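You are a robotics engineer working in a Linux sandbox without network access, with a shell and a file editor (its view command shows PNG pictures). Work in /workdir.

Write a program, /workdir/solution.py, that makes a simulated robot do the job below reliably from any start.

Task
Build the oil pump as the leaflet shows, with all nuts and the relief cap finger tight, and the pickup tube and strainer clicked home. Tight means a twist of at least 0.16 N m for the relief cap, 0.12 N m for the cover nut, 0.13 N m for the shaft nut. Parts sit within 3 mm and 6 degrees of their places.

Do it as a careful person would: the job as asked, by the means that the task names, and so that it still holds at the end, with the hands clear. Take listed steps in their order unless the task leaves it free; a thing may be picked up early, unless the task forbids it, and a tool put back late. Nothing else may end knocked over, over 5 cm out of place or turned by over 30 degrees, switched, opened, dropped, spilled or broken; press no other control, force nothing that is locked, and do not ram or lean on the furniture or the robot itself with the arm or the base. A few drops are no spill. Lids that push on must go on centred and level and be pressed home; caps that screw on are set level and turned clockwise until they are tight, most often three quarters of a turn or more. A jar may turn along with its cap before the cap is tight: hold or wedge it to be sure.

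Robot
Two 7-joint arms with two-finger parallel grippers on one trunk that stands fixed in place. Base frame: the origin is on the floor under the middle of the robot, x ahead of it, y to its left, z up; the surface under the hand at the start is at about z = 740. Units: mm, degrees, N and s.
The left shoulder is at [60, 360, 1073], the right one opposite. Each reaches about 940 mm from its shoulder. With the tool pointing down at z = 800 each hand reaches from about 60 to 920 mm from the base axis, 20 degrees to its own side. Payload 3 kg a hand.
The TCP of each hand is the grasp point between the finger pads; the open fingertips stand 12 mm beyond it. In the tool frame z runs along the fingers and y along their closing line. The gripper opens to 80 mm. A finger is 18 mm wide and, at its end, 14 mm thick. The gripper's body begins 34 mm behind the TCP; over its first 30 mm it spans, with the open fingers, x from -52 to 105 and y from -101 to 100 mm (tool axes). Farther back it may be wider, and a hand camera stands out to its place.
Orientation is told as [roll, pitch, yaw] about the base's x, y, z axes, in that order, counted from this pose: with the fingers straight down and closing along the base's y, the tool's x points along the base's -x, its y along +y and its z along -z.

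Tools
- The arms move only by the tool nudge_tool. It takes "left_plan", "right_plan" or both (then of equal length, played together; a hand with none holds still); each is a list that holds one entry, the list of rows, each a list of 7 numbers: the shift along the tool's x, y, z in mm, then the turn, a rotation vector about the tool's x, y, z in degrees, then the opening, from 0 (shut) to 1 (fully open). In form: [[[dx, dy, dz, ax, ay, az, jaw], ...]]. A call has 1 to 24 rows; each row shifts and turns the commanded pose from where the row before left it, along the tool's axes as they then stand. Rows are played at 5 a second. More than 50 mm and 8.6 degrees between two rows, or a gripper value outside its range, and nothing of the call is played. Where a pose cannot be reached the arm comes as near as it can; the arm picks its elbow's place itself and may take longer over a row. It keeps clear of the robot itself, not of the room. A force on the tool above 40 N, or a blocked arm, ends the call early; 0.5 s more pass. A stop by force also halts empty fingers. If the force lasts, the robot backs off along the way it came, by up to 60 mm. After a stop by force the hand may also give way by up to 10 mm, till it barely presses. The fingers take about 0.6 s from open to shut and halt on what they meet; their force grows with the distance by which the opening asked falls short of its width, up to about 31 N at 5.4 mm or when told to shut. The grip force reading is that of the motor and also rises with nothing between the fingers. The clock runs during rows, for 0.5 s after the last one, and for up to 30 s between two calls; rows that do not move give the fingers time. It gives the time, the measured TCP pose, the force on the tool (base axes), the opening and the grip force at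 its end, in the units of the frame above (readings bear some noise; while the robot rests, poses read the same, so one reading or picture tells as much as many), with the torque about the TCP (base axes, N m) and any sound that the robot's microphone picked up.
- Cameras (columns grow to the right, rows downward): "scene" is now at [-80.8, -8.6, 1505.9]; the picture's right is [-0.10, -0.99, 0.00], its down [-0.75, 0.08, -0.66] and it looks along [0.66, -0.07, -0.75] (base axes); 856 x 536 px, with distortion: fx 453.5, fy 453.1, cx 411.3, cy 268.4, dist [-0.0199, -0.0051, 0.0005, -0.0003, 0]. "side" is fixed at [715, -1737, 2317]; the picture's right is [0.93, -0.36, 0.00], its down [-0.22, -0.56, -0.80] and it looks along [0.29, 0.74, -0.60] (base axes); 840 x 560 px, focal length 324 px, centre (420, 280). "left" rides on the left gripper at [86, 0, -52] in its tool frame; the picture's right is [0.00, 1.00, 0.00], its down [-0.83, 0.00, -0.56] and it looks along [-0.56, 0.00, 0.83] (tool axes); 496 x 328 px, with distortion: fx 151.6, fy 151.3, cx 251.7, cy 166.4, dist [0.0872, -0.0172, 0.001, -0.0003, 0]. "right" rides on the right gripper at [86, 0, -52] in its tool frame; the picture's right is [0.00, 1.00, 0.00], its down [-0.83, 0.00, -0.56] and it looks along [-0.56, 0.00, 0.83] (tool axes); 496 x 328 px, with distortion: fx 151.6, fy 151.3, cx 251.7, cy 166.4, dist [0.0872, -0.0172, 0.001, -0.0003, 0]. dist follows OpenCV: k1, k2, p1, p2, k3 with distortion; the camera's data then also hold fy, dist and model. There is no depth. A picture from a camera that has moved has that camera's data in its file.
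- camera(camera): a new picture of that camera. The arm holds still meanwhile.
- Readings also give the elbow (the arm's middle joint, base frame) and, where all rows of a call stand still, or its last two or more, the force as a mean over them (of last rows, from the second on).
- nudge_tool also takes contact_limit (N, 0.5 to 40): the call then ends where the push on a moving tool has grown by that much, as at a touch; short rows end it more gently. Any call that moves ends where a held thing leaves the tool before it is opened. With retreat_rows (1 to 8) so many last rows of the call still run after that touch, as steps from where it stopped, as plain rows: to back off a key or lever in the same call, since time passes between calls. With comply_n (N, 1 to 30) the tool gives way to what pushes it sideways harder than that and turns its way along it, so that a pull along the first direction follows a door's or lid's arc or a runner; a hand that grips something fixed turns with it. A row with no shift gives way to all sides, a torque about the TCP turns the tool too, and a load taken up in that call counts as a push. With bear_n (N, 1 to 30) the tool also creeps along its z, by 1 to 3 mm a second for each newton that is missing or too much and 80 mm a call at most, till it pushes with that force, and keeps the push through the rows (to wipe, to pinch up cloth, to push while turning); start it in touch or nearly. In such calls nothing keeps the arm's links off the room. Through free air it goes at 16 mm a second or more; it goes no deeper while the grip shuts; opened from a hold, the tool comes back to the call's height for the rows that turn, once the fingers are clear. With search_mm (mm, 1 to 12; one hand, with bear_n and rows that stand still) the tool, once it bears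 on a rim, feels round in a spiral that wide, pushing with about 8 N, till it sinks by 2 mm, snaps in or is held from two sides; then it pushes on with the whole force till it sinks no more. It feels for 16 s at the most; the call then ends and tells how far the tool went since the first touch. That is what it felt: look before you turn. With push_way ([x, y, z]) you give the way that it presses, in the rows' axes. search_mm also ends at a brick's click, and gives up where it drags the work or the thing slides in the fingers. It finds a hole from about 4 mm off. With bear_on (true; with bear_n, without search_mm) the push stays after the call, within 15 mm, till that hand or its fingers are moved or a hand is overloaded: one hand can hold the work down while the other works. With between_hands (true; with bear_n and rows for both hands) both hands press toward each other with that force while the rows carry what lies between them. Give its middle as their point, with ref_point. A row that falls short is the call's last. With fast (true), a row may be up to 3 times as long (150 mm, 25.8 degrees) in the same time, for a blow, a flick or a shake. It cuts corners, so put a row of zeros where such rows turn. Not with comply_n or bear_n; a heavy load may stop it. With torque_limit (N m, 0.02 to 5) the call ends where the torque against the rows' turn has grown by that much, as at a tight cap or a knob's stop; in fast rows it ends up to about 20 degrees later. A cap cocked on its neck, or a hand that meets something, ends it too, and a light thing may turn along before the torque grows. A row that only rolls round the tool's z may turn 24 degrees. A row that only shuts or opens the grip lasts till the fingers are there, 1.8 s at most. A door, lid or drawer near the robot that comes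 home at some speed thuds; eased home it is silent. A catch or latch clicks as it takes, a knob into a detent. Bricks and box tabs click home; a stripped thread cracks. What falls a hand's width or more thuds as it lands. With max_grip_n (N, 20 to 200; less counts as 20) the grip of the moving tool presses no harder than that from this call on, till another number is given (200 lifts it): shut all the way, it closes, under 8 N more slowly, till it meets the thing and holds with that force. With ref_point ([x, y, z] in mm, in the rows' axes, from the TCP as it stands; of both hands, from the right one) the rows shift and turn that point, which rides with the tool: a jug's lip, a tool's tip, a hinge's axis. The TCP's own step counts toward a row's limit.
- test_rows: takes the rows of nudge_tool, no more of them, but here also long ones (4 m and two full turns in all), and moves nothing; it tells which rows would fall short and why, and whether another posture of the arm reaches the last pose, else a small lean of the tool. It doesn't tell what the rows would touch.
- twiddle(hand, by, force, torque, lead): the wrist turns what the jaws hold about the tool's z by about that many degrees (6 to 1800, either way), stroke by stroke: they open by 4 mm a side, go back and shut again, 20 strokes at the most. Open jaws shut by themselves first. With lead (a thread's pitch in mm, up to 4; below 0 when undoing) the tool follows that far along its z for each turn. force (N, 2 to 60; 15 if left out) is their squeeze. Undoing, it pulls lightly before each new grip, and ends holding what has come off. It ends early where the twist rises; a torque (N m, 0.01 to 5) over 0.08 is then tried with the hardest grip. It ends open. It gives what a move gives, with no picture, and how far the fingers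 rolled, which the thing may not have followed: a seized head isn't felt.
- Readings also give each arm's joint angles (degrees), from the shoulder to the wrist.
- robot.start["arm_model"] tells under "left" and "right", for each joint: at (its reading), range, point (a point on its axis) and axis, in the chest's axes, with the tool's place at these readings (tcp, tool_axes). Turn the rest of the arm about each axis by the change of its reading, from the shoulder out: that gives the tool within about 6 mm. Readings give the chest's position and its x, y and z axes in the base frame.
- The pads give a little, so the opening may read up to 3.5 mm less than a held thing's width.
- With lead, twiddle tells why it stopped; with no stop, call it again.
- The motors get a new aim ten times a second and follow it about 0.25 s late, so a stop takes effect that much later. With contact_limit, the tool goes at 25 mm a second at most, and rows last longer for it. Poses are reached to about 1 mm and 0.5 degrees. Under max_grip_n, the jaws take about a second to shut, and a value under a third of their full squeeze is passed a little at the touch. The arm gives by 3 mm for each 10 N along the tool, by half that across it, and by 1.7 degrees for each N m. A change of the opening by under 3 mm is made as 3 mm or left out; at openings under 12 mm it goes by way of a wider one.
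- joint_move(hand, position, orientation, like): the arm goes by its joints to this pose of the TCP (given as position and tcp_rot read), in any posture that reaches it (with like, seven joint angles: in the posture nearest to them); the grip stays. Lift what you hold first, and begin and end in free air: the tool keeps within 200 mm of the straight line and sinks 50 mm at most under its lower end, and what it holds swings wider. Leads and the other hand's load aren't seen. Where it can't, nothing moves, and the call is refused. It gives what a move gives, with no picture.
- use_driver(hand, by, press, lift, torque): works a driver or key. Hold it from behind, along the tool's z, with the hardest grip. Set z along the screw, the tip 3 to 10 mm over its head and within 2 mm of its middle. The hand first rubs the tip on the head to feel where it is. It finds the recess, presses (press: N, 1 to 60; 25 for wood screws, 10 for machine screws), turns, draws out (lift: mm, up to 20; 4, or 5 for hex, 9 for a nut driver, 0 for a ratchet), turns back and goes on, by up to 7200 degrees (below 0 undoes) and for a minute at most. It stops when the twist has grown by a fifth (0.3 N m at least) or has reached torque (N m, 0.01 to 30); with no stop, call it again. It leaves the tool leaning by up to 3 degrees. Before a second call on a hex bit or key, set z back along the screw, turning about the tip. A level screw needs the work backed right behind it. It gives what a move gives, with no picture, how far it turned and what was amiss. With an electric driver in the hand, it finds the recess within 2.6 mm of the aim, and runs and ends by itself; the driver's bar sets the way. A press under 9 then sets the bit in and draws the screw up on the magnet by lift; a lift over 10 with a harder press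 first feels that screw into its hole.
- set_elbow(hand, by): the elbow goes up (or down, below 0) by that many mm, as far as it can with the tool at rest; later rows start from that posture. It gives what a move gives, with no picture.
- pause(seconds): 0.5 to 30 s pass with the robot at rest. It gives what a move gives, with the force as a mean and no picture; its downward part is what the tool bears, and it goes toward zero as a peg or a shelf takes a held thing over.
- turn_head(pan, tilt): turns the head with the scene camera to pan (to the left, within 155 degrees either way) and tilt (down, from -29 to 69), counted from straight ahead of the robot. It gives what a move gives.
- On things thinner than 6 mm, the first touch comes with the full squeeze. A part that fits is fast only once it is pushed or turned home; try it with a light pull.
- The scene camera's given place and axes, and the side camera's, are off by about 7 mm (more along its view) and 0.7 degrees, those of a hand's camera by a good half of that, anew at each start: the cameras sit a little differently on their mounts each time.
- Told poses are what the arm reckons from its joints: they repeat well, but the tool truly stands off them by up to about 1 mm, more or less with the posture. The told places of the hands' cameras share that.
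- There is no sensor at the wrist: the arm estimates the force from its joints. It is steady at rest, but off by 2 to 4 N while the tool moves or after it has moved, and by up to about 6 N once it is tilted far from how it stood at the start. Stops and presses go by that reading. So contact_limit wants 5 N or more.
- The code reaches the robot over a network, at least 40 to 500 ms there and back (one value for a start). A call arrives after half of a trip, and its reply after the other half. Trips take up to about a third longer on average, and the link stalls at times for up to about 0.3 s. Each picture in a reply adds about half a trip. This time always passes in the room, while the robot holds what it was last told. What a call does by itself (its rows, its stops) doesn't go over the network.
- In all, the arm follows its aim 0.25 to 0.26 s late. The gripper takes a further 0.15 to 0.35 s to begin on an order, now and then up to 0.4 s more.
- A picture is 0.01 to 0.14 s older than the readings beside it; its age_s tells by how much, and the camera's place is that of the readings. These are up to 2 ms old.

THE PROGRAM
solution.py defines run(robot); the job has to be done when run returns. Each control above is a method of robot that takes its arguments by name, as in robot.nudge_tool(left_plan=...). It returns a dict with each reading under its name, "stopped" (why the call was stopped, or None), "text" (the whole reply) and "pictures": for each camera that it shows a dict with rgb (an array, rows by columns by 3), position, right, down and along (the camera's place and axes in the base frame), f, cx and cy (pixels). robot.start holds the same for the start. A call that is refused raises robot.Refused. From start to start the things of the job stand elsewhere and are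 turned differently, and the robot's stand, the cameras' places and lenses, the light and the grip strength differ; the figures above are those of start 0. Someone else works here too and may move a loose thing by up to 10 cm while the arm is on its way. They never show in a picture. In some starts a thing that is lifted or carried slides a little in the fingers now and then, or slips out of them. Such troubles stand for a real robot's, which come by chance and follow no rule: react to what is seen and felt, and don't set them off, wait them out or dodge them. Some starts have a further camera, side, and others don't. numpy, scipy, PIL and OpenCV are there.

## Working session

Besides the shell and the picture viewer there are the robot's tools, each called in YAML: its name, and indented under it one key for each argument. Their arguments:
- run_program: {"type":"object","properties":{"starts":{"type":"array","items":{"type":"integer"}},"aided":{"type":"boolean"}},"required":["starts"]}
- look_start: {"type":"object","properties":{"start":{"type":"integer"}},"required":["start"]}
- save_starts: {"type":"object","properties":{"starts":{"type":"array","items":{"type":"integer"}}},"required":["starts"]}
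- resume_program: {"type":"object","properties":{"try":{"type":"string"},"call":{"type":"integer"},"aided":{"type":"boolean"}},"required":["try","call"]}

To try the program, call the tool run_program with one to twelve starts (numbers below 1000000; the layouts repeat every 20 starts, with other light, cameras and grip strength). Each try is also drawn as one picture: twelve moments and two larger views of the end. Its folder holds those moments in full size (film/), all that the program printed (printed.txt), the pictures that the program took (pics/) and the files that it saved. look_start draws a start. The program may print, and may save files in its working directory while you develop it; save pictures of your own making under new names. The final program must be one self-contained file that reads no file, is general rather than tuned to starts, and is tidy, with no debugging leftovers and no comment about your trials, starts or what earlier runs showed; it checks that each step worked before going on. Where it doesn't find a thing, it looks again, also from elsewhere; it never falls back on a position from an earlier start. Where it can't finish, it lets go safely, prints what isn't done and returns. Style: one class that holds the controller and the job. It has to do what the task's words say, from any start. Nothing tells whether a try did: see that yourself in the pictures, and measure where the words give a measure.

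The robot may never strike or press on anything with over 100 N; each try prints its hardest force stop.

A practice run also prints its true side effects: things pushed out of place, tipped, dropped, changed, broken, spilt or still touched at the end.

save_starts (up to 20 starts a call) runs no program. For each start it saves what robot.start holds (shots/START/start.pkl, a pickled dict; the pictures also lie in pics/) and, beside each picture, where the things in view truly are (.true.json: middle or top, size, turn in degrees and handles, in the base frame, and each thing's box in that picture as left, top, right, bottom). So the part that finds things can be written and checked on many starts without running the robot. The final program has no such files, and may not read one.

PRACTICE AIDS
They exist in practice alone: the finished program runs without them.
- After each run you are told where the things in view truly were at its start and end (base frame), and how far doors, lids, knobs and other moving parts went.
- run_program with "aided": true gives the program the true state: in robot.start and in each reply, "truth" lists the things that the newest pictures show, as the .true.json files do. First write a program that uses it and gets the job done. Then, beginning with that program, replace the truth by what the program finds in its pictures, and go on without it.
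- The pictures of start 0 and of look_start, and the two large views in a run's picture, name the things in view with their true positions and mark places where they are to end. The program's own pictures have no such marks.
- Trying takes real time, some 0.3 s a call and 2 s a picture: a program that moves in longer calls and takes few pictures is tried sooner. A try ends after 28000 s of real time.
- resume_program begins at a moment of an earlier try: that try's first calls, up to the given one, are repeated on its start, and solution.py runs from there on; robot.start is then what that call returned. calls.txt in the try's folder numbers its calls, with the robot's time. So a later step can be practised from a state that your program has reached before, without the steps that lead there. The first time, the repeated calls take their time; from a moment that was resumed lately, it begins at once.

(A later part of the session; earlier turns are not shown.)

```bash
cd /workdir; cat src/40_parts.py; cat dev/hook.py dev/full.py dev/lg.sh dev/trk.py dev/sub.py mk.sh
```

```text
# --------------------------------------------------------------------------- the loose parts
# A part's frame has the origin under its foot and z up its axis. Its shape is a list of convex pieces.

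def drum(z0, z1, radius, top_radius=None, corners=20, x=0.0, y=0.0):
    ring = heading(np.arange(corners) * 360.0 / corners)
    return np.vstack([radius * ring + [x, y, z0], (top_radius or radius) * ring + [x, y, z1]])


def hexagon(z0, z1, across_flats):
    """A hexagon with its corners on the x axis, so that fingers closing along y meet its flats."""
    return drum(z0, z1, across_flats / np.sqrt(3), corners=6)


def block(low, high):
    return np.array(list(itertools.product(*zip(low, high))), float)


def slab(half_x, half_y, corner, z0, z1):
    return np.vstack([drum(z0, z1, corner, corners=8, x=sx * (half_x - corner), y=sy * (half_y - corner))
                      for sx in (-1, 1) for sy in (-1, 1)])


def teeth(z0, z1):
    return [drum(z0, z1, 13)] + [block((10, -2.2, z0), (21, 2.2, z1)) @ about_z(36 * k).T for k in range(10)]


def kind(count, colour, shape, grip=(0, 0, 0, 0), period=0, flats=10, seen=None, shaft=None, light=(-9, 9),
         hue=(-9, 9), lies=(), aside=(0, 0)):
    """A kind of part.

    grip: the height of the TCP over its foot, the width that reads, and the openings to take it and to let it go.
    aside: how far beside its axis it is taken. flats: the turn between two ways to take it.
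    period: the turn after which its silhouette is the same (0: round).
    seen: the pieces that show their own colour when it stands, as polished flanks mirror the bench;
    shaft: such a flank in front of them. light, hue: the ranges of its mean brightness and hue.
    lies: the tilts at which it can rest when it has fallen over.
    """
    corners = np.vstack(shape)
    return Record(count=count, colour=colour, shape=shape, period=period, flats=flats, seen=seen, shaft=shaft,
                  light=light, hue=hue, lies=lies, hold=np.array([*aside, grip[0] - PAD]), width=grip[1],
                  opening=grip[2], release=grip[3], height=corners[:, 2].max(),
                  radius=np.hypot(corners[:, 0], corners[:, 1]).max())


PAD = 4.0  # how far beyond the TCP a part's hold lies
BRASS, COPPER = (0.0, 0.27), (0.3, 0.7)
KINDS = {
    "rack": kind(1, "warm", [block((-105, -65, 0), (105, 65, 14))], period=180),
    "dowel": kind(2, "grey", [drum(0, 42, 5)], (42, 8.8, 30, 17), seen=[drum(40, 42, 4.7)], lies=(90,)),
    "short gear": kind(1, "grey", [drum(8, 32, 20.5), drum(0, 66, 7)], (64, 13.5, 36, 24), period=36,
                       seen=[drum(30, 32, 17.5), drum(64, 66, 7)], shaft=[drum(32, 56, 7)], lies=(90, 113)),
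    "long gear": kind(1, "grey", [drum(8, 32, 20.5), drum(0, 85, 7), drum(85, 100, 5)], (69, 13.5, 36, 24), period=36,
                      seen=[drum(30, 32, 17.5), drum(84, 100, 5.5)], shaft=[drum(32, 76, 7)], lies=(90, 103)),
    "plunger": kind(1, "warm", [drum(0, 26, 8)], (31, 14.3, 36, 24), hue=BRASS, lies=(90,)),
    "spring": kind(1, "blue", [drum(0, 36, 7.5)], (38, 13.5, 36, 24), lies=(90,)),
    "relief cap": kind(1, "grey", [hexagon(0, 21, 30), drum(21, 31, 14, 12)], (23, 29.5, 52, 43), period=60, flats=60,
                       seen=[hexagon(19, 21, 30), drum(21, 31, 14, 12)], light=(-9, -0.35), lies=(90, 180)),
    "cover": kind(1, "grey", [slab(70, 52, 8, 0, 10), block((-33, -16, 10), (33, 16, 22)), drum(10, 24, 13, x=15, y=33)],
                  (25, 61.9, 80, 76), period=180, flats=180, light=(0.1, 9), aside=(15, 15)),
    "bush": kind(2, "warm", [drum(0, 17, 10), drum(17, 25, 13)], (30, 25, 46, 36), hue=COPPER, lies=(80, 180)),
    "cover nut": kind(4, "grey", [drum(0, 3, 11), hexagon(3, 11, 16)], (16.5, 15.5, 38, 26), flats=60,
                      light=(-0.3, 9), lies=(180,)),
    "drive gear": kind(1, "grey", [drum(0, 10, 32), drum(10, 20, 15)], (24, 29.6, 50, 40), light=(-9, -0.15), lies=(180,)),
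    "shaft nut": kind(1, "warm", [drum(0, 3, 13), hexagon(3, 11, 19)], (16.5, 18.5, 42, 31), flats=60, hue=BRASS,
                      lies=(180,)),
    "tube": kind(1, "warm", [drum(0, 60, 9), drum(13, 16, 13), drum(60, 72, 9, 26.5), drum(72, 82, 26.5)],
                 (81, 52, 76, 68), hue=BRASS, lies=(77.1, 180)),
    "strainer": kind(1, "grey", [drum(0, 12, 29)], (14, 56.7, 78, 74), light=(0.0, 9)),
}


def make_part(name, middle, yaw=0.0, tilt=0.0, floor=TABLE):
    """A part that rests on the floor with the middle of its axis over a place; its axis leans toward yaw."""
    axes = about_z(yaw) @ turned([0, tilt, 0])
    lowest = (np.vstack(KINDS[name].shape) @ axes[2]).min()
    foot = at_height(np.asarray(middle[:2]) - axes[:2, 2] * KINDS[name].height / 2, floor - lowest)
    return Record(name=name, kind=KINDS[name], foot=foot, axes=axes, yaw=yaw, tilt=tilt, floor=floor, score=0.0)


def along_axis(part, height):
    return part.foot + height * part.axes[:, 2]


def middle_of(part):
    return along_axis(part, part.kind.height / 2)


def pieces_of(part, pieces=None):
    return [piece @ part.axes.T + part.foot for piece in pieces or part.kind.shape]


def frame_round(view, pieces, margin):
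    """The corner and shape of a window that holds the pieces' picture."""
    pixels = project(view, np.vstack(pieces))
    low = np.floor(pixels.min(0) - margin)
    return low, tuple(np.minimum(np.ceil(pixels.max(0) + margin - low).astype(int) + 1, 600)[::-1])


def silhouette(view, pieces, low, shape):
    """The share of each pixel of a window that the pieces cover."""
    fine = np.zeros((3 * shape[0], 3 * shape[1]), np.uint8)
    for piece in pieces:
        corners = np.rint(((project(view, piece) - low) * 3 + 1) * 16).astype(np.int32)
        cv2.fillConvexPoly(fine, cv2.convexHull(corners), 255, 8, 4)
    return cv2.resize(fine, shape[::-1], interpolation=cv2.INTER_AREA).astype(np.float32) / 255


def window(image, low, shape):
    """The part of an image that begins at a corner; beyond the picture it is 0."""
    shift = np.array([[1, 0, -low[0]], [0, 1, -low[1]]], np.float32)
    return cv2.warpAffine(image, shift, shape[::-1], flags=cv2.INTER_NEAREST)


def match_part(views, part, reach, seen=None, band=3.0):
    """Shifts a part by up to reach to where its silhouettes match the views best, and scores it (1: perfectly)."""
    seen = seen or (part.kind.seen if part.tilt == 0 else None)
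    pieces = pieces_of(part, seen)
    anchor = np.mean([piece.mean(0) for piece in pieces], 0)
    shifts = level_grid((0, 0), reach, reach, min(reach / 12, 1.5), 0.0)
    total, weights = np.full(shifts.shape[:2], 0.0), 0.01
    for view in views:
        blur = band * view.focal[0] / max((anchor - view.place) @ view.axes[2], 30.0)
        low, shape = frame_round(view, pieces, 2 * blur + 2)
        mask, care = silhouette(view, pieces, low, shape), window(view.clear, low, shape)
        shown = (mask * care).sum() / (mask.sum() + 1e-6)
        if shown < 0.6:
            continue
        if seen:
            care *= 1 - np.maximum(silhouette(view, pieces_of(part), low, shape) - mask, 0) * 0.7
        if seen and part.kind.shaft:
            care *= 1 - silhouette(view, pieces_of(part, part.kind.shaft), low, shape)
        rim = (cv2.GaussianBlur(mask, (0, 0), 0.7) - cv2.GaussianBlur(mask, (0, 0), blur + 0.7)) * care
        inner, outer = np.maximum(rim, 0), np.maximum(-rim, 0)
        kernel = inner / (inner.sum() + 1e-6) - outer / (outer.sum() + 1e-6)
        moves = project(view, anchor + shifts) - project(view, anchor)
        pad = int(min(np.abs(moves).max(), 80)) + 2
        image = window(view.maps[part.kind.colour], low - pad, (shape[0] + 2 * pad, shape[1] + 2 * pad))
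        weight = (shown * (view.place - anchor)[2] / np.linalg.norm(view.place - anchor)) ** 2
        total += weight * sample(cv2.matchTemplate(image, kernel, cv2.TM_CCORR), moves + pad)
        weights += weight
    peak = np.maximum(total - (total.max() - 0.03 * weights), 0)
    peak *= np.linalg.norm(shifts - shifts.reshape(-1, 3)[total.argmax()], axis=-1) < 4
    found = Record(**vars(part))
    found.foot = part.foot + np.tensordot(peak, shifts, 2) / peak.sum()
    found.score = float(total.max() / weights)
    return found


def colour_fit(views, part):
    """How well (0 to 1) the brightness and hue at a part's place suit its kind."""
    sums, pieces = np.full(4, 1e-6), pieces_of(part)
    for view in views:
        low, shape = frame_round(view, pieces, 1)
        mask = silhouette(view, pieces, low, shape) * window(view.maps[part.kind.colour] * view.clear, low, shape)
        sums += [mask.sum()] + [(mask * window(m, low, shape)).sum() for m in (view.light, view.warm, view.orange)]
    light, hue = sums[1] / sums[0], sums[3] / sums[2]
    off = max(part.kind.light[0] - light, light - part.kind.light[1], 0) / 0.5
    if part.kind.colour == "warm":
        off += max(part.kind.hue[0] - hue, hue - part.kind.hue[1], 0) / 0.15
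    return max(1 - off, 0.3)


def views_of(views, place, count):
    """The views that show a place most steeply."""
    showing = [view for view in views if sample(view.clear, project(view, place)) > 0.99]
    return sorted(showing, key=lambda view: apart(view.place, place) / (view.place[2] - place[2]))[:count]


def best_pose(views, name, near, reach, tilts, floor=TABLE):
    """The best match of a kind near a place, over these tilts and all turns that show."""
    period, trials = KINDS[name].period, []
    for tilt in tilts:
        step = 15 if tilt % 180 else 6
        yaws = range(0, 360, step) if tilt % 180 else range(0, period, step) if period > 36 else [0]
        found = max((match_part(views, make_part(name, near, yaw, tilt, floor), reach) for yaw in yaws),
                    key=lambda part: part.score)
        if len(yaws) > 1:
            found = max((match_part(views, make_part(name, middle_of(found), found.yaw + turn, tilt, floor), 5)
                         for turn in np.linspace(-step, step, 9) * 0.67), key=lambda part: part.score)
        trials.append(found)
    found = max(trials, key=lambda part: part.score)
    found.score *= colour_fit(views, found)
    return found


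def agreed(views, images, grid, slant, unseen):
    """The mean of the two lowest values that the views' images show at each point of a level grid.

    Views count only where they look down at no more than slant.
    """
    lowest, second = np.full((2,) + grid.shape[:2], 2.0, np.float32)
    for view, image in zip(views, images):
        near = np.linalg.norm(grid - view.place, axis=-1) * np.cos(np.radians(slant)) < view.place[2] - TABLE
        seen = sample(np.where(view.clear > 0, image, np.float32(9)), project(view, grid[near]), 9.0)
        seen[seen > 1] = 2
        second[near] = np.minimum(second[near], np.maximum(lowest[near], seen))
        lowest[near] = np.minimum(lowest[near], seen)
    return np.where(lowest > 1, unseen, np.where(second > 1, lowest, (lowest + second) / 2))


def covers(pieces, place, margin):
    """Whether a place lies within a margin of the pieces, seen from above."""
    outline = cv2.convexHull(np.vstack(pieces)[:, :2].astype(np.float32))
    return cv2.pointPolygonTest(outline, (float(place[0]), float(place[1])), True) > -margin


def survey_grid(z):
    return level_grid((600, -100), 420, 700, 2.0, z)


def map_bench(views):
    """The cells of the survey grid on the open bench, and convex pieces for the leaflet and the box behind it."""
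    def square(cells):
        return np.ones((cells, cells), np.uint8)

    def footprint(points):
        return ((np.abs(points[..., 1]) < 210) & (points[..., 0] > 0)).astype(float)

    grid = survey_grid(TABLE)
    free = (agreed(views, [view.thing for view in views], grid + 3 * UP, 68, 1) < 0.5).astype(np.uint8)
    labels = ndimage.label(cv2.morphologyEx(free, cv2.MORPH_OPEN, square(9)))[0]
    largest = (labels == 1 + np.argmax(np.bincount(labels.ravel())[1:])).astype(np.uint8)
    corners = cv2.boxPoints(cv2.minAreaRect(cv2.findNonZero(largest)))
    top = cv2.fillConvexPoly(np.zeros_like(free), corners.astype(np.int32), 1)
    taken = top * (1 - free)
    stand = find_pattern(taken[150:], grid[150:], footprint, (60, 250), np.arange(-24, 25, 1.5), 0.2)[0]
    own = (grid - at_height(stand, 0)) @ about_z(stand[2])
    behind = (own[..., 0] > -6) & (np.abs(own[..., 1]) < 216)
    labels = ndimage.label(cv2.morphologyEx(taken * (~behind & (own[..., 0] > -20)), cv2.MORPH_OPEN, square(29)))[0]
    boxes = np.unique(labels[(labels > 0) & (own[..., 0] > 115)])
    walls = [placed(stand, [(x, y, TABLE + z) for x, z in ((0, 0), (93, 268), (195, 0)) for y in (-211, 211)])]
    walls += [grid[labels == label] + 200 * UP for label in boxes]
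    return (cv2.erode(top * ~np.isin(labels, boxes), square(9)) > 0) & ~behind, walls


def spots(views, colour, bench):
    """The lumps of a colour on the bench: middle, radius of the circle that fits in, and the views that show it."""
    heights, images = (6, 20, 32, 45), [view.maps[colour] for view in views]
    slices = np.array([agreed(views, images, survey_grid(TABLE + height), 55, 0) for height in heights])
    blobs = ndimage.binary_fill_holes((cv2.GaussianBlur(slices.max(0), (0, 0), 0.8) > 0.4) & bench)
    depth = cv2.GaussianBlur(ndimage.distance_transform_edt(blobs).astype(np.float32) * 2, (0, 0), 1.0)
    peaks = (depth > 1.5) & (depth > cv2.dilate(depth, np.ones((9, 9), np.uint8)) - 0.8)
    labels, count = ndimage.label(ndimage.binary_dilation(peaks, iterations=2))
    for label in range(1, count + 1):
        cells = labels == label
        place = survey_grid(TABLE + heights[np.argmax(slices[:, cells].mean(1))])[cells].mean(0)
        radius, near = depth[cells].max(), views_of(views, place, 6)
        ring = place + (1.5 * radius + 12) * heading(np.arange(0, 360, 15))
        round_it = np.median([sample(view.maps[colour], project(view, ring)) for view in near] or [np.ones(24)], 0)
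        if round_it.mean() < (0.7 if radius > 35 else 0.4):
            yield Record(colour=colour, place=place, radius=radius, views=near)


def find_parts(views, wanted, known, pump, bench):
    """The known parts and those of the wanted kinds that the views show on the bench beside them and the pump."""
    found, wanted = list(known), list(wanted)
    taken = [pump] + [pieces_of(part) for part in known if part.name != "rack"]
    lumps = [spot for colour in sorted({KINDS[name].colour for name in wanted}) for spot in spots(views, colour, bench)]

    def trials(names, fallen):
        for spot, name in itertools.product(lumps, sorted(names)):
            sort = KINDS[name]
            if (sort.colour != spot.colour or not sort.radius / 4 - 2 < spot.radius < sort.radius + 12
                    or any(covers(shape, spot.place, 3) for shape in taken)):
                continue
            on_rack = any(part.name == "rack" and covers(pieces_of(part), spot.place, 0) for part in found)
            if on_rack and spot.colour == "warm":
                continue
            floor = TABLE + (0 if not on_rack else 4 if name == "dowel" and not fallen else 14)
            if fallen and sort.lies:
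                yield best_pose(spot.views[:4], name, spot.place, 12 + sort.height / 2 * (sort.height > 60), sort.lies, floor)
            elif not fallen:
                yield best_pose(spot.views, name, spot.place, max(12, sort.radius / 3), [0], floor)

    def accept(candidates, least):
        for part in sorted(candidates, key=lambda part: -part.score):
            if (part.score > least and part.name in wanted
                    and not any(covers(shape, middle_of(part), 3) for shape in taken)):
                wanted.remove(part.name)
                found.append(part)
                taken.extend([pieces_of(part)] if part.name != "rack" else [])

    accept(trials({"rack", "cover"} & set(wanted), False), 0.35)
    for rack in [part for part in found if part.name == "rack" and "dowel" in wanted]:
        seeds = level_grid((0, 0), 90, 50, 20.0, 42.0).reshape(-1, 3) @ rack.axes.T + rack.foot
        lumps += [Record(colour="grey", place=seed, radius=4, views=views_of(views, seed, 6)) for seed in seeds]
    accept(trials({"tube"} & set(wanted), True), 0.5)
    standing = list(trials(set(wanted) - {"rack", "cover"}, False))
    accept(standing, 0.52)
    accept(standing + list(trials(set(wanted), True)), 0.22)
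    return found

import pickle, time, traceback
KNOWN={h+k for h in HANDS for k in('_position','_tcp_rot','_contact_force','_moment','_grip_width','_grasp_force','_joint angles','_elbow','_mean force')}|{h+" joints allow a turn about the tool's z of" for h in HANDS}|{'clock','chest position','chest axes','head pan, tilt','stopped','stops so far'}
class Spy:
    """wraps the robot: logs calls, saves pictures"""
    def __init__(s,robot): s.r=robot; s.start=robot.start; s.n=0; s.last=robot.start; s.tag='x'; s.truth=None; s.Refused=robot.Refused; s.log=open('log.txt','w'); s.job=None
    def __getattr__(s,name):
        def f(**kw):
            o=getattr(s.r,name)(**kw); s.n+=1
            if 'left_position' in o:
                s.last=o; hs=[h for h in HANDS if h+'_plan' in kw or kw.get('hand')==h] or HANDS
                for h in hs:
                    ex={k:v for k,v in kw.items() if not k.endswith('_plan') and k!='hand'}
                    extra=[l[:200] for l in o["text"].split("\n") if l.split(':')[0] not in KNOWN]
                    st=(o['stopped'] or '').replace("the force on the tool changed by as much as was asked","touch").split("; the commanded")[0]
                    print(f"#{s.n} t{o['clock']} {name[:5]}{len(kw.get(h+'_plan',[[]])[0])} {h[0]} {o[h+'_position']} {o[h+'_tcp_rot']} F{o[h+'_contact_force']} M{o[h+'_moment'][2]} w{o[h+'_grip_width']} j{[int(a) for a in o[h+'_joint angles']]}",ex or '',st,extra or '',file=s.log,flush=True)
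            elif name=='camera':
                h=kw['camera']; d=dict(o['pictures'][h]); d['read']={k:v for k,v in s.last.items() if k not in('pictures','arm_model','text','truth')}; d['truth']=s.truth=o.get('truth'); d['hand']=h
                j=s.job; d['mount']=j.mount.get(h); d['body']=j.body; d['held']=slim(j.held.get(h)); d['loose']=[slim(p) for p in j.loose]; d['nfit']=len(j.fitted)
                pickle.dump(d,open(f'{s.n:04d}_{s.tag}.pkl','wb')); print(f'#{s.n} camera {h} {s.tag}',file=s.log,flush=True)
            else: print(f'#{s.n} {name}',o['text'][:300].replace('\n',' | '),file=s.log,flush=True)
            return o
        return f
def slim(p): return p and {k:v for k,v in vars(p).items() if k!='kind'}

NM={'long-shaft gear':'long gear','short-shaft gear':'short gear','relief plunger':'plunger','relief spring':'spring','flanged bush':'bush','pump cover':'cover','pickup tube':'tube','pickup strainer':'strainer'}
I=lambda a:np.rint(a).astype(int).tolist()
def instrument(j,spy):
    def say(*a): print('>',*a,file=spy.log,flush=True)
    def wrapm(name,pre=None,post=None):
        f=getattr(j,name)
        def g(*a,**k):
            if pre: pre(*a,**k)
            r=f(*a,**k)
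            if post: post(r,*a,**k)
            return r
        setattr(j,name,g)
    def tag(t): spy.tag=t.replace(' ','-')
    def near(name,p):
        T=[t for t in spy.truth or [] if NM.get(t['name'],t['name'])==name]
        return min(T,key=lambda t:np.linalg.norm(np.subtract(t['centre'],p))) if T else None
    def tdiff(p):
        m=middle_of(p); t=near(p.name,m)
        return f"true-est {np.round(np.subtract(t['centre'],m),1).tolist()} yaw {t['yaw']}/{p.yaw:.0f} tilt {t['tilt']}" if t else ''
    def heldtrue(hand):
        h=j.held[hand]
        if h and spy.truth:
            P=j.pose(hand); A=axes_of(P); m=P[:3]+A@middle_of(h); t=near(h.name,m)
            if t:
                d=np.subtract(t['centre'],m); say('held',h.name,(A.T@d).round(1).tolist(),'tilt',t['tilt'])
                if np.abs(d).max()>2 or t['tilt']>2: print(f"  #{spy.n} SLID {h.name} tool {(A.T@d).round(1).tolist()} tilt {t['tilt']}")
    def bodytrue():
        t=near('oil pump body',[600,0,770])
        return (np.r_[np.array(t['centre'][:2])-23.4*heading(t['yaw'])[:2],t['yaw']]-j.body).round(1).tolist() if t else ''
    wrapm('survey',lambda:tag('survey'),lambda r:print(f"survey t{j.state['clock']:.0f} n{len(j.loose)} grip",[(p.name,p.tilt,round(p.score,2)) for p in j.loose if p.score<.45 or (p.tilt and p.name!='tube')]))
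    wrapm('fit',lambda s:say('FIT',s.name,len(j.fitted)),lambda r,s:say('DONE',s.name))
    wrapm('search',lambda n:(tag('search'),print(f'  #{spy.n} search',n)))
    wrapm('inspect',lambda h,p,y:tag('nadir_'+p.name),lambda r,h,p,y:say('inspect',p.name,round(r.score,2),(middle_of(r)-middle_of(p)).round(1).tolist(),tdiff(r)))
    wrapm('hover',lambda pl,p:(tag('hover_'+p.name),say('plan',pl.hand,'direct' if pl.direct else 'RELAY',round(pl.cost,1),I(pl.pick),I(pl.put),pl.sweep)),lambda r,pl,p:r or print(f'  #{spy.n} hover doubt',p.name))
    wrapm('locate_body',lambda h,y:tag('body'),lambda r,h,y:(say('body',j.body.round(1).tolist(),bodytrue()),heldtrue(h)))
    wrapm('feel_top',None,lambda r,h,s:(say('proud',round(r,1)),abs(r)>1.2 and print(f'  #{spy.n} proud {s.name} {r:.1f}')))
    wrapm('feel_for_hole',lambda h:print(f'  #{spy.n} feel for hole',j.held[h].name))
    wrapm('set_down',lambda h,g,y:print(f'  #{spy.n} set down',g.name,g.tilt))
    wrapm('recover',lambda h:print(f'  #{spy.n} recover',h))
    wrapm('tighten',lambda *a:say('tighten'),lambda r,*a:say('tight'))
def run(robot):
    spy=Spy(robot); j=PumpBuilder(spy); spy.job=j; t0=time.process_time(); instrument(j,spy)
    try: j.build()
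    except Exception: traceback.print_exc(file=__import__('sys').stdout)
    print(f"end t{j.state['clock']:.0f} cpu{time.process_time()-t0:.0f} calls{spy.n}")
#!/bin/bash
# lg.sh run from to [width]
awk -v a=$2 -v b=$3 '/^#/{n=substr($1,2)+0} n>=a&&n<=b' /workdir/runs/$1/log.txt | sed -E "s/ j\[[^]]*\]//; s/nudge/n/; s/contact_limit/cl/; s/, /,/g; s/stopped in row ([0-9]+) \((left|right) hand\)/row\1/" | cut -c1-${4:-170}
import sys,glob,pickle,os
run,name=sys.argv[1:3]; a,b=(int(x) for x in (sys.argv[3:5] or (0,9999))); last=None
for f in sorted(glob.glob(f'/workdir/runs/{run}/[0-9]*.pkl')):
    n=int(os.path.basename(f)[:4])
    if not a<=n<=b: continue
    d=pickle.load(open(f,'rb')); T=[([int(c) for c in t['centre']],int(t['yaw']),t['tilt']) for t in d['truth'] or [] if name in t['name']]
    if T and T!=last: print(os.path.basename(f)[:-4],d['hand'],T)
    last=T or last
def sub(p,*pairs):
    p='/workdir/src/'+p; s=open(p).read()
    for a,b in zip(pairs[::2],pairs[1::2]):
        assert s.count(a)==1,(p,a,s.count(a)); s=s.replace(a,b)
    open(p,'w').write(s)
def cut(p,a,b,new):
    p='/workdir/src/'+p; s=open(p).read(); i=s.index(a); k=s.index(b,i+1) if b else len(s)
    open(p,'w').write(s[:i]+new+s[k:])
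#!/bin/bash
cd /workdir; cat src/[1-8]*.py "$@" > solution.py; python -c "import solution"
```

```bash
cd /workdir; nproc; free -g; ls runs | tail -8; ls runs/024_start60 | head; grep -E '^> (FIT|DONE)' -B1 runs/024_start60/log.txt | grep -E '^#|FIT' | cut -c1-40
```

```text
2
               total        used        free      shared  buff/cache   available
Mem:               3           0           3           0           0           3
Swap:              0           0           0
023_start49
023_start50
023_start51
023_start59
024_start60
024_start63
024_start64
024_start67
0003_survey.pkl
0005_survey.pkl
0007_survey.pkl
0009_survey.pkl
0011_survey.pkl
0013_survey.pkl
0016_survey.pkl
0018_survey.pkl
0020_survey.pkl
0022_survey.pkl
#71 camera right survey
> FIT dowel 0
> FIT dowel 1
> FIT short gear 2
#128 t237.8 nudge4 l [768.4, 131.9, 868.
> FIT short gear 2
> FIT long gear 3
#247 t437.2 nudge1 l [510.4, 160.4, 809.
> FIT long gear 3
> FIT plunger 4
#293 t509.0 nudge1 l [718.2, -23.5, 805.
> FIT spring 5
> FIT relief cap 6
> FIT cover 7
> FIT bush 8
> FIT bush 9
> FIT cover nut 10
> FIT cover nut 11
#869 t1421.3 nudge1 r [540.1, -170.3, 75
> FIT cover nut 11
> FIT cover nut 12
> FIT cover nut 13
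> FIT drive gear 14
> FIT shaft nut 15
#1556 t2558.6 nudge4 r [604.5, -87.6, 84
> FIT tube 16
> FIT strainer 17
#1613 t2651.1 nudge1 r [510.3, -169.4, 7
> FIT strainer 17
#1632 t2688.2 nudge9 r [509.8, -169.8, 7
> FIT strainer 17
#1661 t2751.9 nudge1 r [508.8, -169.2, 7
> FIT strainer 17
#1685 t2795.7 nudge1 r [508.3, -169.2, 7
> FIT strainer 17
```

```bash
cd /workdir; grep -n "FIT cover nut" runs/024_start60/log.txt | head; cat runs/024_start60/printed.txt | head -50; tail -5 runs/024_start60/calls.txt
```

```text
592:> FIT cover nut 10
954:> FIT cover nut 11
997:> FIT cover nut 11
1353:> FIT cover nut 12
1514:> FIT cover nut 13
survey t126 n19 grip []
  #119 feel for hole dowel
short gear: it is no longer where it was seen
  #127 recover left
  #128 search short gear
  #148 set down short gear 90
  #164 set down short gear 0.0
  #242 feel for hole long gear
long gear: it did not go in
  #243 recover left
  #244 set down long gear 0.0
  #251 hover doubt long gear
  #341 feel for hole relief cap
  #529 feel for hole cover nut
  #849 SLID cover nut tool [-0.4, 0.3, 2.6] tilt 1
  #854 feel for hole cover nut
  #856 feel for hole cover nut
  #858 feel for hole cover nut
  #860 feel for hole cover nut
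  #862 feel for hole cover nut
  #864 feel for hole cover nut
cover nut: it did not go in
  #865 recover right
  #866 set down cover nut 0.0
strainer: the pump's body was not found
  #1610 recover right
  #1610 set down strainer 0.0
strainer: the pump's body was not found
  #1631 recover right
  #1631 set down strainer 0.0
strainer: it slipped out of the fingers
  #1632 search strainer
strainer: the pump's body was not found
  #1658 recover right
  #1658 set down strainer 0.0
strainer: the pump's body was not found
  #1682 recover right
  #1682 set down strainer 0.0
right arm: the right arm did not arrive: stopped in row 2 (right hand): the held thing left the tool; the commanded pose is now the measured one
  #1719 recover right
The pump is built.
end t2856 cpu133 calls1720
1716 2846.8 s nudge_tool
1717 2848.3 s nudge_tool
1718 2849.9 s nudge_tool
1719 2851.2 s nudge_tool
1720 2855.9 s nudge_tool
```

```bash
cd /workdir; dev/lg.sh 024_start60 0 126 150
```

```text
#1 t2.5 n9 r [340.0,-559.6,1000.6] [0.1,-0.3,0.0] F[-0.3,-1.5,1.2] M-0.11 w80.0   
#2 t5.1 n8 l [385.3,420.3,928.4] [-0.1,-0.1,0.0] F[1.1,-1.0,0.6] M-0.11 w80.0   
#3 camera left survey
#4 t7.1 n4 l [536.7,419.7,927.8] [0.0,0.2,0.0] F[-0.8,-0.3,0.0] M0.04 w80.0   
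#5 camera left survey
#6 t9.3 n5 l [535.7,209.7,927.3] [0.2,0.0,0.1] F[1.0,0.1,-0.7] M-0.06 w80.0   
#7 camera left survey
#8 t11.3 n4 l [386.5,211.5,927.6] [0.0,-0.3,0.0] F[0.5,-1.0,1.2] M-0.25 w80.0   
#9 camera left survey
#10 t13.5 n5 l [384.9,-0.6,928.9] [0.3,0.0,0.0] F[-0.6,0.3,-0.4] M-0.23 w80.0   
#11 camera left survey
#12 t15.5 n4 l [537.6,-0.9,928.0] [-0.3,0.3,0.0] F[-1.0,-1.1,1.0] M-0.07 w80.0   
#13 camera left survey
#14 t19.8 n16 l [339.1,560.5,997.9] [-0.3,-0.3,-0.2] F[-0.5,-0.7,0.1] M-0.23 w80.0   
#15 t23.6 n11 r [534.6,-200.6,927.4] [0.0,0.0,-0.1] F[-0.5,-2.1,0.9] M-0.14 w80.0   
#16 camera right survey
#17 t26.3 n4 r [386.3,-199.3,928.4] [0.0,0.1,-0.1] F[-1.0,-1.3,0.3] M-0.29 w80.0   
#18 camera right survey
#19 t28.8 n6 r [386.4,-410.4,928.2] [0.1,0.0,0.2] F[-1.0,-1.0,1.7] M-0.21 w80.0   
#20 camera right survey
#21 t31.5 n4 r [536.5,-410.8,928.1] [-0.1,0.0,0.1] F[-0.6,-1.8,0.9] M-0.18 w80.0   
#22 camera right survey
#23 t33.7 n5 r [536.0,-619.7,927.7] [0.1,0.0,0.1] F[-0.1,-1.6,0.8] M-0.3 w80.0   
#24 camera right survey
#25 t35.9 n4 r [385.4,-619.2,927.8] [-0.1,-0.1,0.0] F[-0.9,-1.7,1.4] M-0.06 w80.0   
#26 camera right survey
#27 t41.1 n3 r [340.2,-560.8,1000.1] [-0.2,-0.1,0.0] F[-1.2,-1.8,1.0] M-0.14 w80.0   
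#28 camera scene survey
#29 t46.6 n18 r [690.1,27.1,929.5] [0.1,0.0,31.3] F[-1.7,-0.7,1.1] M-0.22 w80.0   
#30 camera right survey
#31 t49.2 n3 r [612.9,-20.7,858.5] [0.1,-0.1,31.8] F[-0.4,-2.4,0.8] M-0.16 w80.0   
#32 camera right survey
#33 t52.4 n10 r [593.6,32.5,857.9] [0.1,0.3,111.6] F[-0.1,-2.1,1.0] M0.07 w80.0   
#34 camera right survey
#35 t57.8 n21 r [652.1,-60.5,857.6] [0.1,0.5,-48.8] F[-0.5,-1.5,0.7] M-0.16 w80.0   
#36 camera right survey
#37 t62.4 n16 r [341.2,-561.5,1000.3] [0.1,-0.1,0.2] F[0.0,-2.2,1.1] M-0.12 w80.0   
#38 t67.0 n18 l [687.3,-65.5,928.1] [0.3,0.2,-34.3] F[1.0,0.4,-0.1] M-0.11 w80.0   
#39 camera left survey
#40 t68.8 n3 l [611.3,-18.1,858.1] [-0.2,-0.3,-34.3] F[-0.4,-0.8,-0.1] M-0.09 w80.0   
#41 camera left survey
#42 t72.0 n10 l [653.8,20.8,858.2] [0.3,0.0,45.9] F[0.3,0.1,1.0] M-0.14 w80.0   
#43 camera left survey
#44 t77.5 n21 l [591.9,-68.8,858.0] [0.4,-0.1,-114.7] F[0.5,-1.1,-0.9] M-0.15 w80.0   
#45 camera left survey
#46 t82.0 n16 l [689.3,419.2,929.0] [0.0,0.2,0.4] F[0.6,-1.2,-0.8] M-0.25 w80.0   
#47 camera left survey
#48 t85.6 n12 l [759.6,335.1,927.5] [-0.1,0.3,-90.5] F[0.5,0.0,0.7] M0.04 w80.0   
#49 camera left survey
#50 t87.9 n5 l [760.7,122.2,928.2] [0.3,0.2,-89.5] F[0.5,-2.0,0.3] M-0.09 w80.0   
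#51 camera left survey
#52 t91.6 n12 l [691.9,211.0,927.9] [-0.5,0.2,0.0] F[0.7,-0.2,-0.3] M-0.11 w80.0   
#53 camera left survey
#54 t93.8 n5 l [690.7,0.9,927.5] [0.2,-0.1,0.1] F[-0.3,-0.7,0.2] M-0.06 w80.0   
#55 camera left survey
#56 t98.2 n16 l [715.7,-74.8,927.1] [-0.1,0.1,-120.5] F[0.3,-0.8,0.7] M-0.15 w80.0   
#57 camera left survey
#58 t103.3 n20 l [338.4,558.5,998.0] [-0.4,-0.1,0.1] F[1.2,-0.9,0.4] M-0.2 w80.0   
#59 t107.4 n16 r [760.5,-114.7,929.9] [0.1,0.0,89.6] F[-0.7,-2.5,0.6] M-0.08 w80.0   
#60 camera right survey
#61 t111.0 n12 r [691.1,-200.5,926.5] [0.1,-0.2,0.0] F[-0.9,-1.6,0.7] M-0.06 w80.0   
#62 camera right survey
#63 t113.9 n5 r [692.1,-409.8,928.1] [0.2,0.3,0.2] F[-0.4,-1.8,0.9] M-0.04 w80.0   
#64 t115.2 set_e0 r [691.9,-410.0,927.9] [0.1,0.3,0.2] F[-0.9,-2.2,0.8] M-0.27 w80.0 {'by': 100}  ['right hand out of reach,approached as far as the a
#65 camera right survey
#66 t120.2 n15 r [717.2,-336.3,928.3] [0.0,0.2,119.8] F[-1.6,-1.2,0.0] M-0.12 w80.0   
#67 camera right survey
#68 t122.6 n5 r [761.0,-534.4,927.7] [-0.1,-0.1,90.2] F[-0.2,-2.2,0.4] M-0.09 w80.0   
#69 camera right survey
#70 t126.2 n12 r [690.4,-619.0,926.8] [0.0,-0.1,-0.2] F[-1.2,-1.0,1.0] M-0.22 w80.0   
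#71 camera right survey
> FIT dowel 0
#72 t159.0 n9 r [341.0,-562.2,1000.8] [-0.1,-0.3,0.1] F[-0.3,-1.8,0.6] M-0.23 w80.0   
#73 t162.9 n15 l [623.5,196.6,806.8] [0.3,0.3,-90.0] F[0.0,-0.5,1.4] M-0.04 w29.6   
#74 camera left nadir_dowel
> inspect dowel 0.76 [0.5,0.4,0.0] true-est [0.2,1.2,0.0] yaw -90.0/0 tilt 0
> plan left direct 1.1 [624,271,786,-90,0,0] [566,-17,796,-93,0,0] 0
#75 t164.8 n2 l [623.7,271.0,815.2] [-0.2,-0.2,-90.1] F[0.1,-1.1,0.2] M-0.19 w29.6   
#76 camera left hover_dowel
#77 t166.0 n1 l [623.5,271.3,814.8] [-0.2,-0.1,-90.1] F[1.4,-0.9,0.4] M-0.21 w29.6   
#78 t166.9 n1 l [624.6,271.5,814.6] [-0.2,-0.1,-90.1] F[1.3,-0.9,0.2] M-0.22 w29.6   
#79 t167.9 n1 l [623.9,270.4,815.4] [0.2,0.2,-89.7] F[0.3,-0.2,-0.2] M-0.21 w29.6   
#80 t168.8 n1 l [623.7,270.6,815.6] [0.2,0.2,-89.7] F[0.4,-0.3,-0.3] M-0.21 w29.6   
#81 t170.7 n6 l [623.7,270.9,786.3] [0.2,0.2,-90.2] F[-1.0,-0.6,-0.1] M-0.17 w29.6 {'cl': 8}  
#82 t171.6 n1 l [623.9,271.3,785.3] [-0.4,-0.2,-90.2] F[-0.5,0.2,0.5] M-0.15 w29.6   
#83 t172.5 n1 l [623.6,269.8,786.3] [0.1,-0.3,-89.7] F[0.0,0.0,-0.7] M-0.09 w29.6   
#84 t173.4 n1 l [623.7,270.8,786.2] [0.2,0.2,-90.2] F[-0.4,0.0,-0.6] M-0.05 w29.6   
#85 t174.7 n1 l [623.6,270.7,786.0] [0.2,0.2,-90.2] F[-0.5,-0.1,-0.5] M-0.03 w8.8   
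#86 t178.2 n13 l [618.7,-60.7,858.8] [-0.2,-0.2,-92.7] F[0.0,0.6,-0.3] M-0.11 w8.8   
#87 camera left body
> body [620.6,-19.4,-2.5] [0.0,0.6,-0.5]
> held dowel [0.8,-0.7,0.6] tilt 1
#88 t179.8 n2 l [566.1,-16.8,835.1] [0.2,0.2,-92.2] F[0.8,0.0,0.5] M0.0 w8.8   
#89 t181.1 n3 l [567.0,-17.5,826.1] [-0.2,-0.1,-92.7] F[-0.1,-1.8,0.7] M0.06 w8.8 {'cl': 7}  
#90 t182.0 n1 l [566.9,-16.5,826.2] [-0.2,-0.1,-92.7] F[0.1,-0.7,0.3] M0.06 w8.8   
#91 t182.9 n1 l [566.9,-16.6,827.2] [0.3,-0.2,-92.2] F[1.0,-0.3,-0.5] M0.1 w8.8   
#92 t183.8 n1 l [566.4,-17.2,826.3] [-0.1,0.3,-92.5] F[-0.3,0.7,0.2] M0.14 w8.8   
#93 t187.9 n17 l [567.1,-17.4,796.1] [0.1,0.2,-92.5] F[-0.4,-0.3,5.0] M0.08 w8.8 {'cl': 7}  
#94 t189.7 n1 l [567.1,-17.4,796.1] [-0.1,0.2,-92.5] F[-0.8,-0.9,0.9] M0.08 w16.8   
#95 t190.8 n2 l [566.1,-16.6,816.0] [-0.1,0.2,-92.5] F[0.7,-1.0,0.8] M-0.16 w16.8   
#96 t192.1 n1 l [565.9,-16.9,815.8] [-0.1,-0.1,-92.5] F[0.9,-0.5,0.2] M-0.13 w0.0   
#97 t194.3 n7 l [566.1,-16.9,808.3] [-0.1,-0.1,-92.5] F[-0.1,-1.7,1.5] M-0.06 w0.0 {'cl': 7} row7: touch ["stopped in row 7 (left hand): the force on 
> proud 0.0
> DONE dowel
> FIT dowel 1
#98 t198.1 n12 l [575.4,264.4,807.8] [-0.1,0.1,-130.2] F[0.4,-1.3,1.3] M-0.21 w30.0   
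#99 camera left nadir_dowel
> inspect dowel 0.83 [0.3,-0.3,0.0] true-est [-0.0,1.4,0.0] yaw -90.0/0 tilt 0
> plan left direct 2.1 [624,321,786,-130,0,0] [674,-31,796,-132,0,0] 0
#100 t199.8 n2 l [624.4,319.8,814.8] [0.2,-0.3,-129.8] F[-1.0,-1.2,-0.2] M-0.15 w30.0   
#101 camera left hover_dowel
#102 t201.0 n1 l [624.5,321.5,814.6] [0.0,0.3,-129.8] F[-1.2,-0.1,-0.7] M-0.12 w30.0   
#103 t201.9 n1 l [623.2,320.7,814.7] [0.0,0.4,-130.3] F[0.5,-0.2,0.1] M-0.16 w30.0   
#104 t202.8 n1 l [624.4,320.4,814.6] [-0.2,-0.2,-129.8] F[0.3,-0.9,0.1] M-0.24 w30.0   
#105 t203.7 n1 l [624.5,320.4,814.8] [-0.1,-0.2,-129.9] F[0.7,-0.5,0.1] M-0.24 w30.0   
#106 t204.6 n1 l [623.1,320.5,815.0] [0.3,0.1,-129.9] F[0.5,-0.4,0.5] M-0.24 w30.0   
#107 t206.5 n6 l [624.5,320.8,786.1] [-0.2,-0.2,-130.4] F[1.2,-1.2,-1.0] M-0.31 w30.0 {'cl': 8}  
#108 t207.4 n1 l [624.2,321.0,786.0] [0.2,0.0,-129.9] F[0.6,-1.6,-0.9] M-0.2 w30.0   
#109 t208.3 n1 l [624.3,321.0,786.0] [0.2,0.0,-129.9] F[0.6,-1.6,-1.0] M-0.2 w30.0   
#110 t209.2 n1 l [624.2,320.6,786.0] [-0.3,0.2,-129.9] F[0.1,-2.1,0.0] M-0.15 w30.0   
#111 t210.5 n1 l [624.0,319.9,786.2] [-0.3,0.1,-129.9] F[0.3,-1.7,0.0] M-0.17 w8.8   
#112 t214.4 n15 l [591.5,-49.8,858.9] [0.1,0.1,-132.7] F[-1.0,-0.9,-0.1] M-0.23 w8.8   
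#113 camera left body
> body [620.6,-19.7,-2.5] [-0.0,0.9,-0.5]
> held dowel [1.7,-0.9,0.9] tilt 1
#114 t215.9 n2 l [675.0,-29.9,833.5] [0.0,0.0,-132.1] F[1.8,-0.9,0.9] M-0.22 w8.8   
#115 t217.0 n2 l [674.5,-31.0,825.7] [0.0,0.0,-132.7] F[0.4,-0.6,-0.5] M-0.2 w8.8 {'cl': 7}  
#116 t217.9 n1 l [674.6,-31.1,826.5] [0.0,0.0,-132.7] F[0.7,-0.4,-0.2] M-0.22 w8.8   
#117 t218.8 n1 l [673.4,-30.9,826.7] [0.0,0.0,-132.2] F[-0.1,-0.8,0.1] M-0.2 w8.8   
#118 t219.6 n1 l [674.3,-31.1,826.4] [0.0,0.0,-132.7] F[-0.4,-0.8,0.6] M-0.2 w8.8   
#119 t221.7 n17 l [674.2,-31.6,820.5] [0.0,0.0,-132.7] F[0.4,-1.7,0.3] M-0.16 w8.8 {'cl': 7} row7: touch ["stopped in row 7 (left hand): the force on 
#120 t225.2 n3 l [673.5,-31.5,795.9] [0.2,0.1,-132.7] F[-0.5,0.9,1.1] M0.02 w8.8 {'bear_n': 10,'search_mm': 3.5,'push_way': [0.0,0.0,0.999999999999999
#121 t226.3 n2 l [673.6,-31.5,795.9] [0.2,0.1,-132.7] F[-1.6,1.6,4.3] M0.04 w8.8 {'cl': 7}  
#122 t228.3 n1 l [673.6,-31.5,796.0] [0.2,0.1,-132.7] F[-0.3,0.4,0.6] M0.04 w16.8   
#123 t229.4 n2 l [674.5,-31.0,815.7] [0.2,0.1,-132.7] F[-0.5,-1.0,-0.8] M-0.25 w16.8   
#124 t230.7 n1 l [674.3,-30.8,815.7] [0.2,0.1,-132.7] F[-0.3,-0.8,-0.3] M-0.31 w0.0   
#125 t232.9 n7 l [674.4,-31.1,808.6] [0.2,0.1,-132.7] F[0.3,-1.4,0.8] M-0.15 w0.0 {'cl': 7} row7: touch ["stopped in row 7 (left hand): the force on t
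> proud 0.3
> DONE dowel
> FIT short gear 2
#126 t236.0 n8 l [768.8,132.1,837.7] [0.0,-0.1,-124.9] F[-0.3,0.0,-1.6] M-0.06 w36.0   
```

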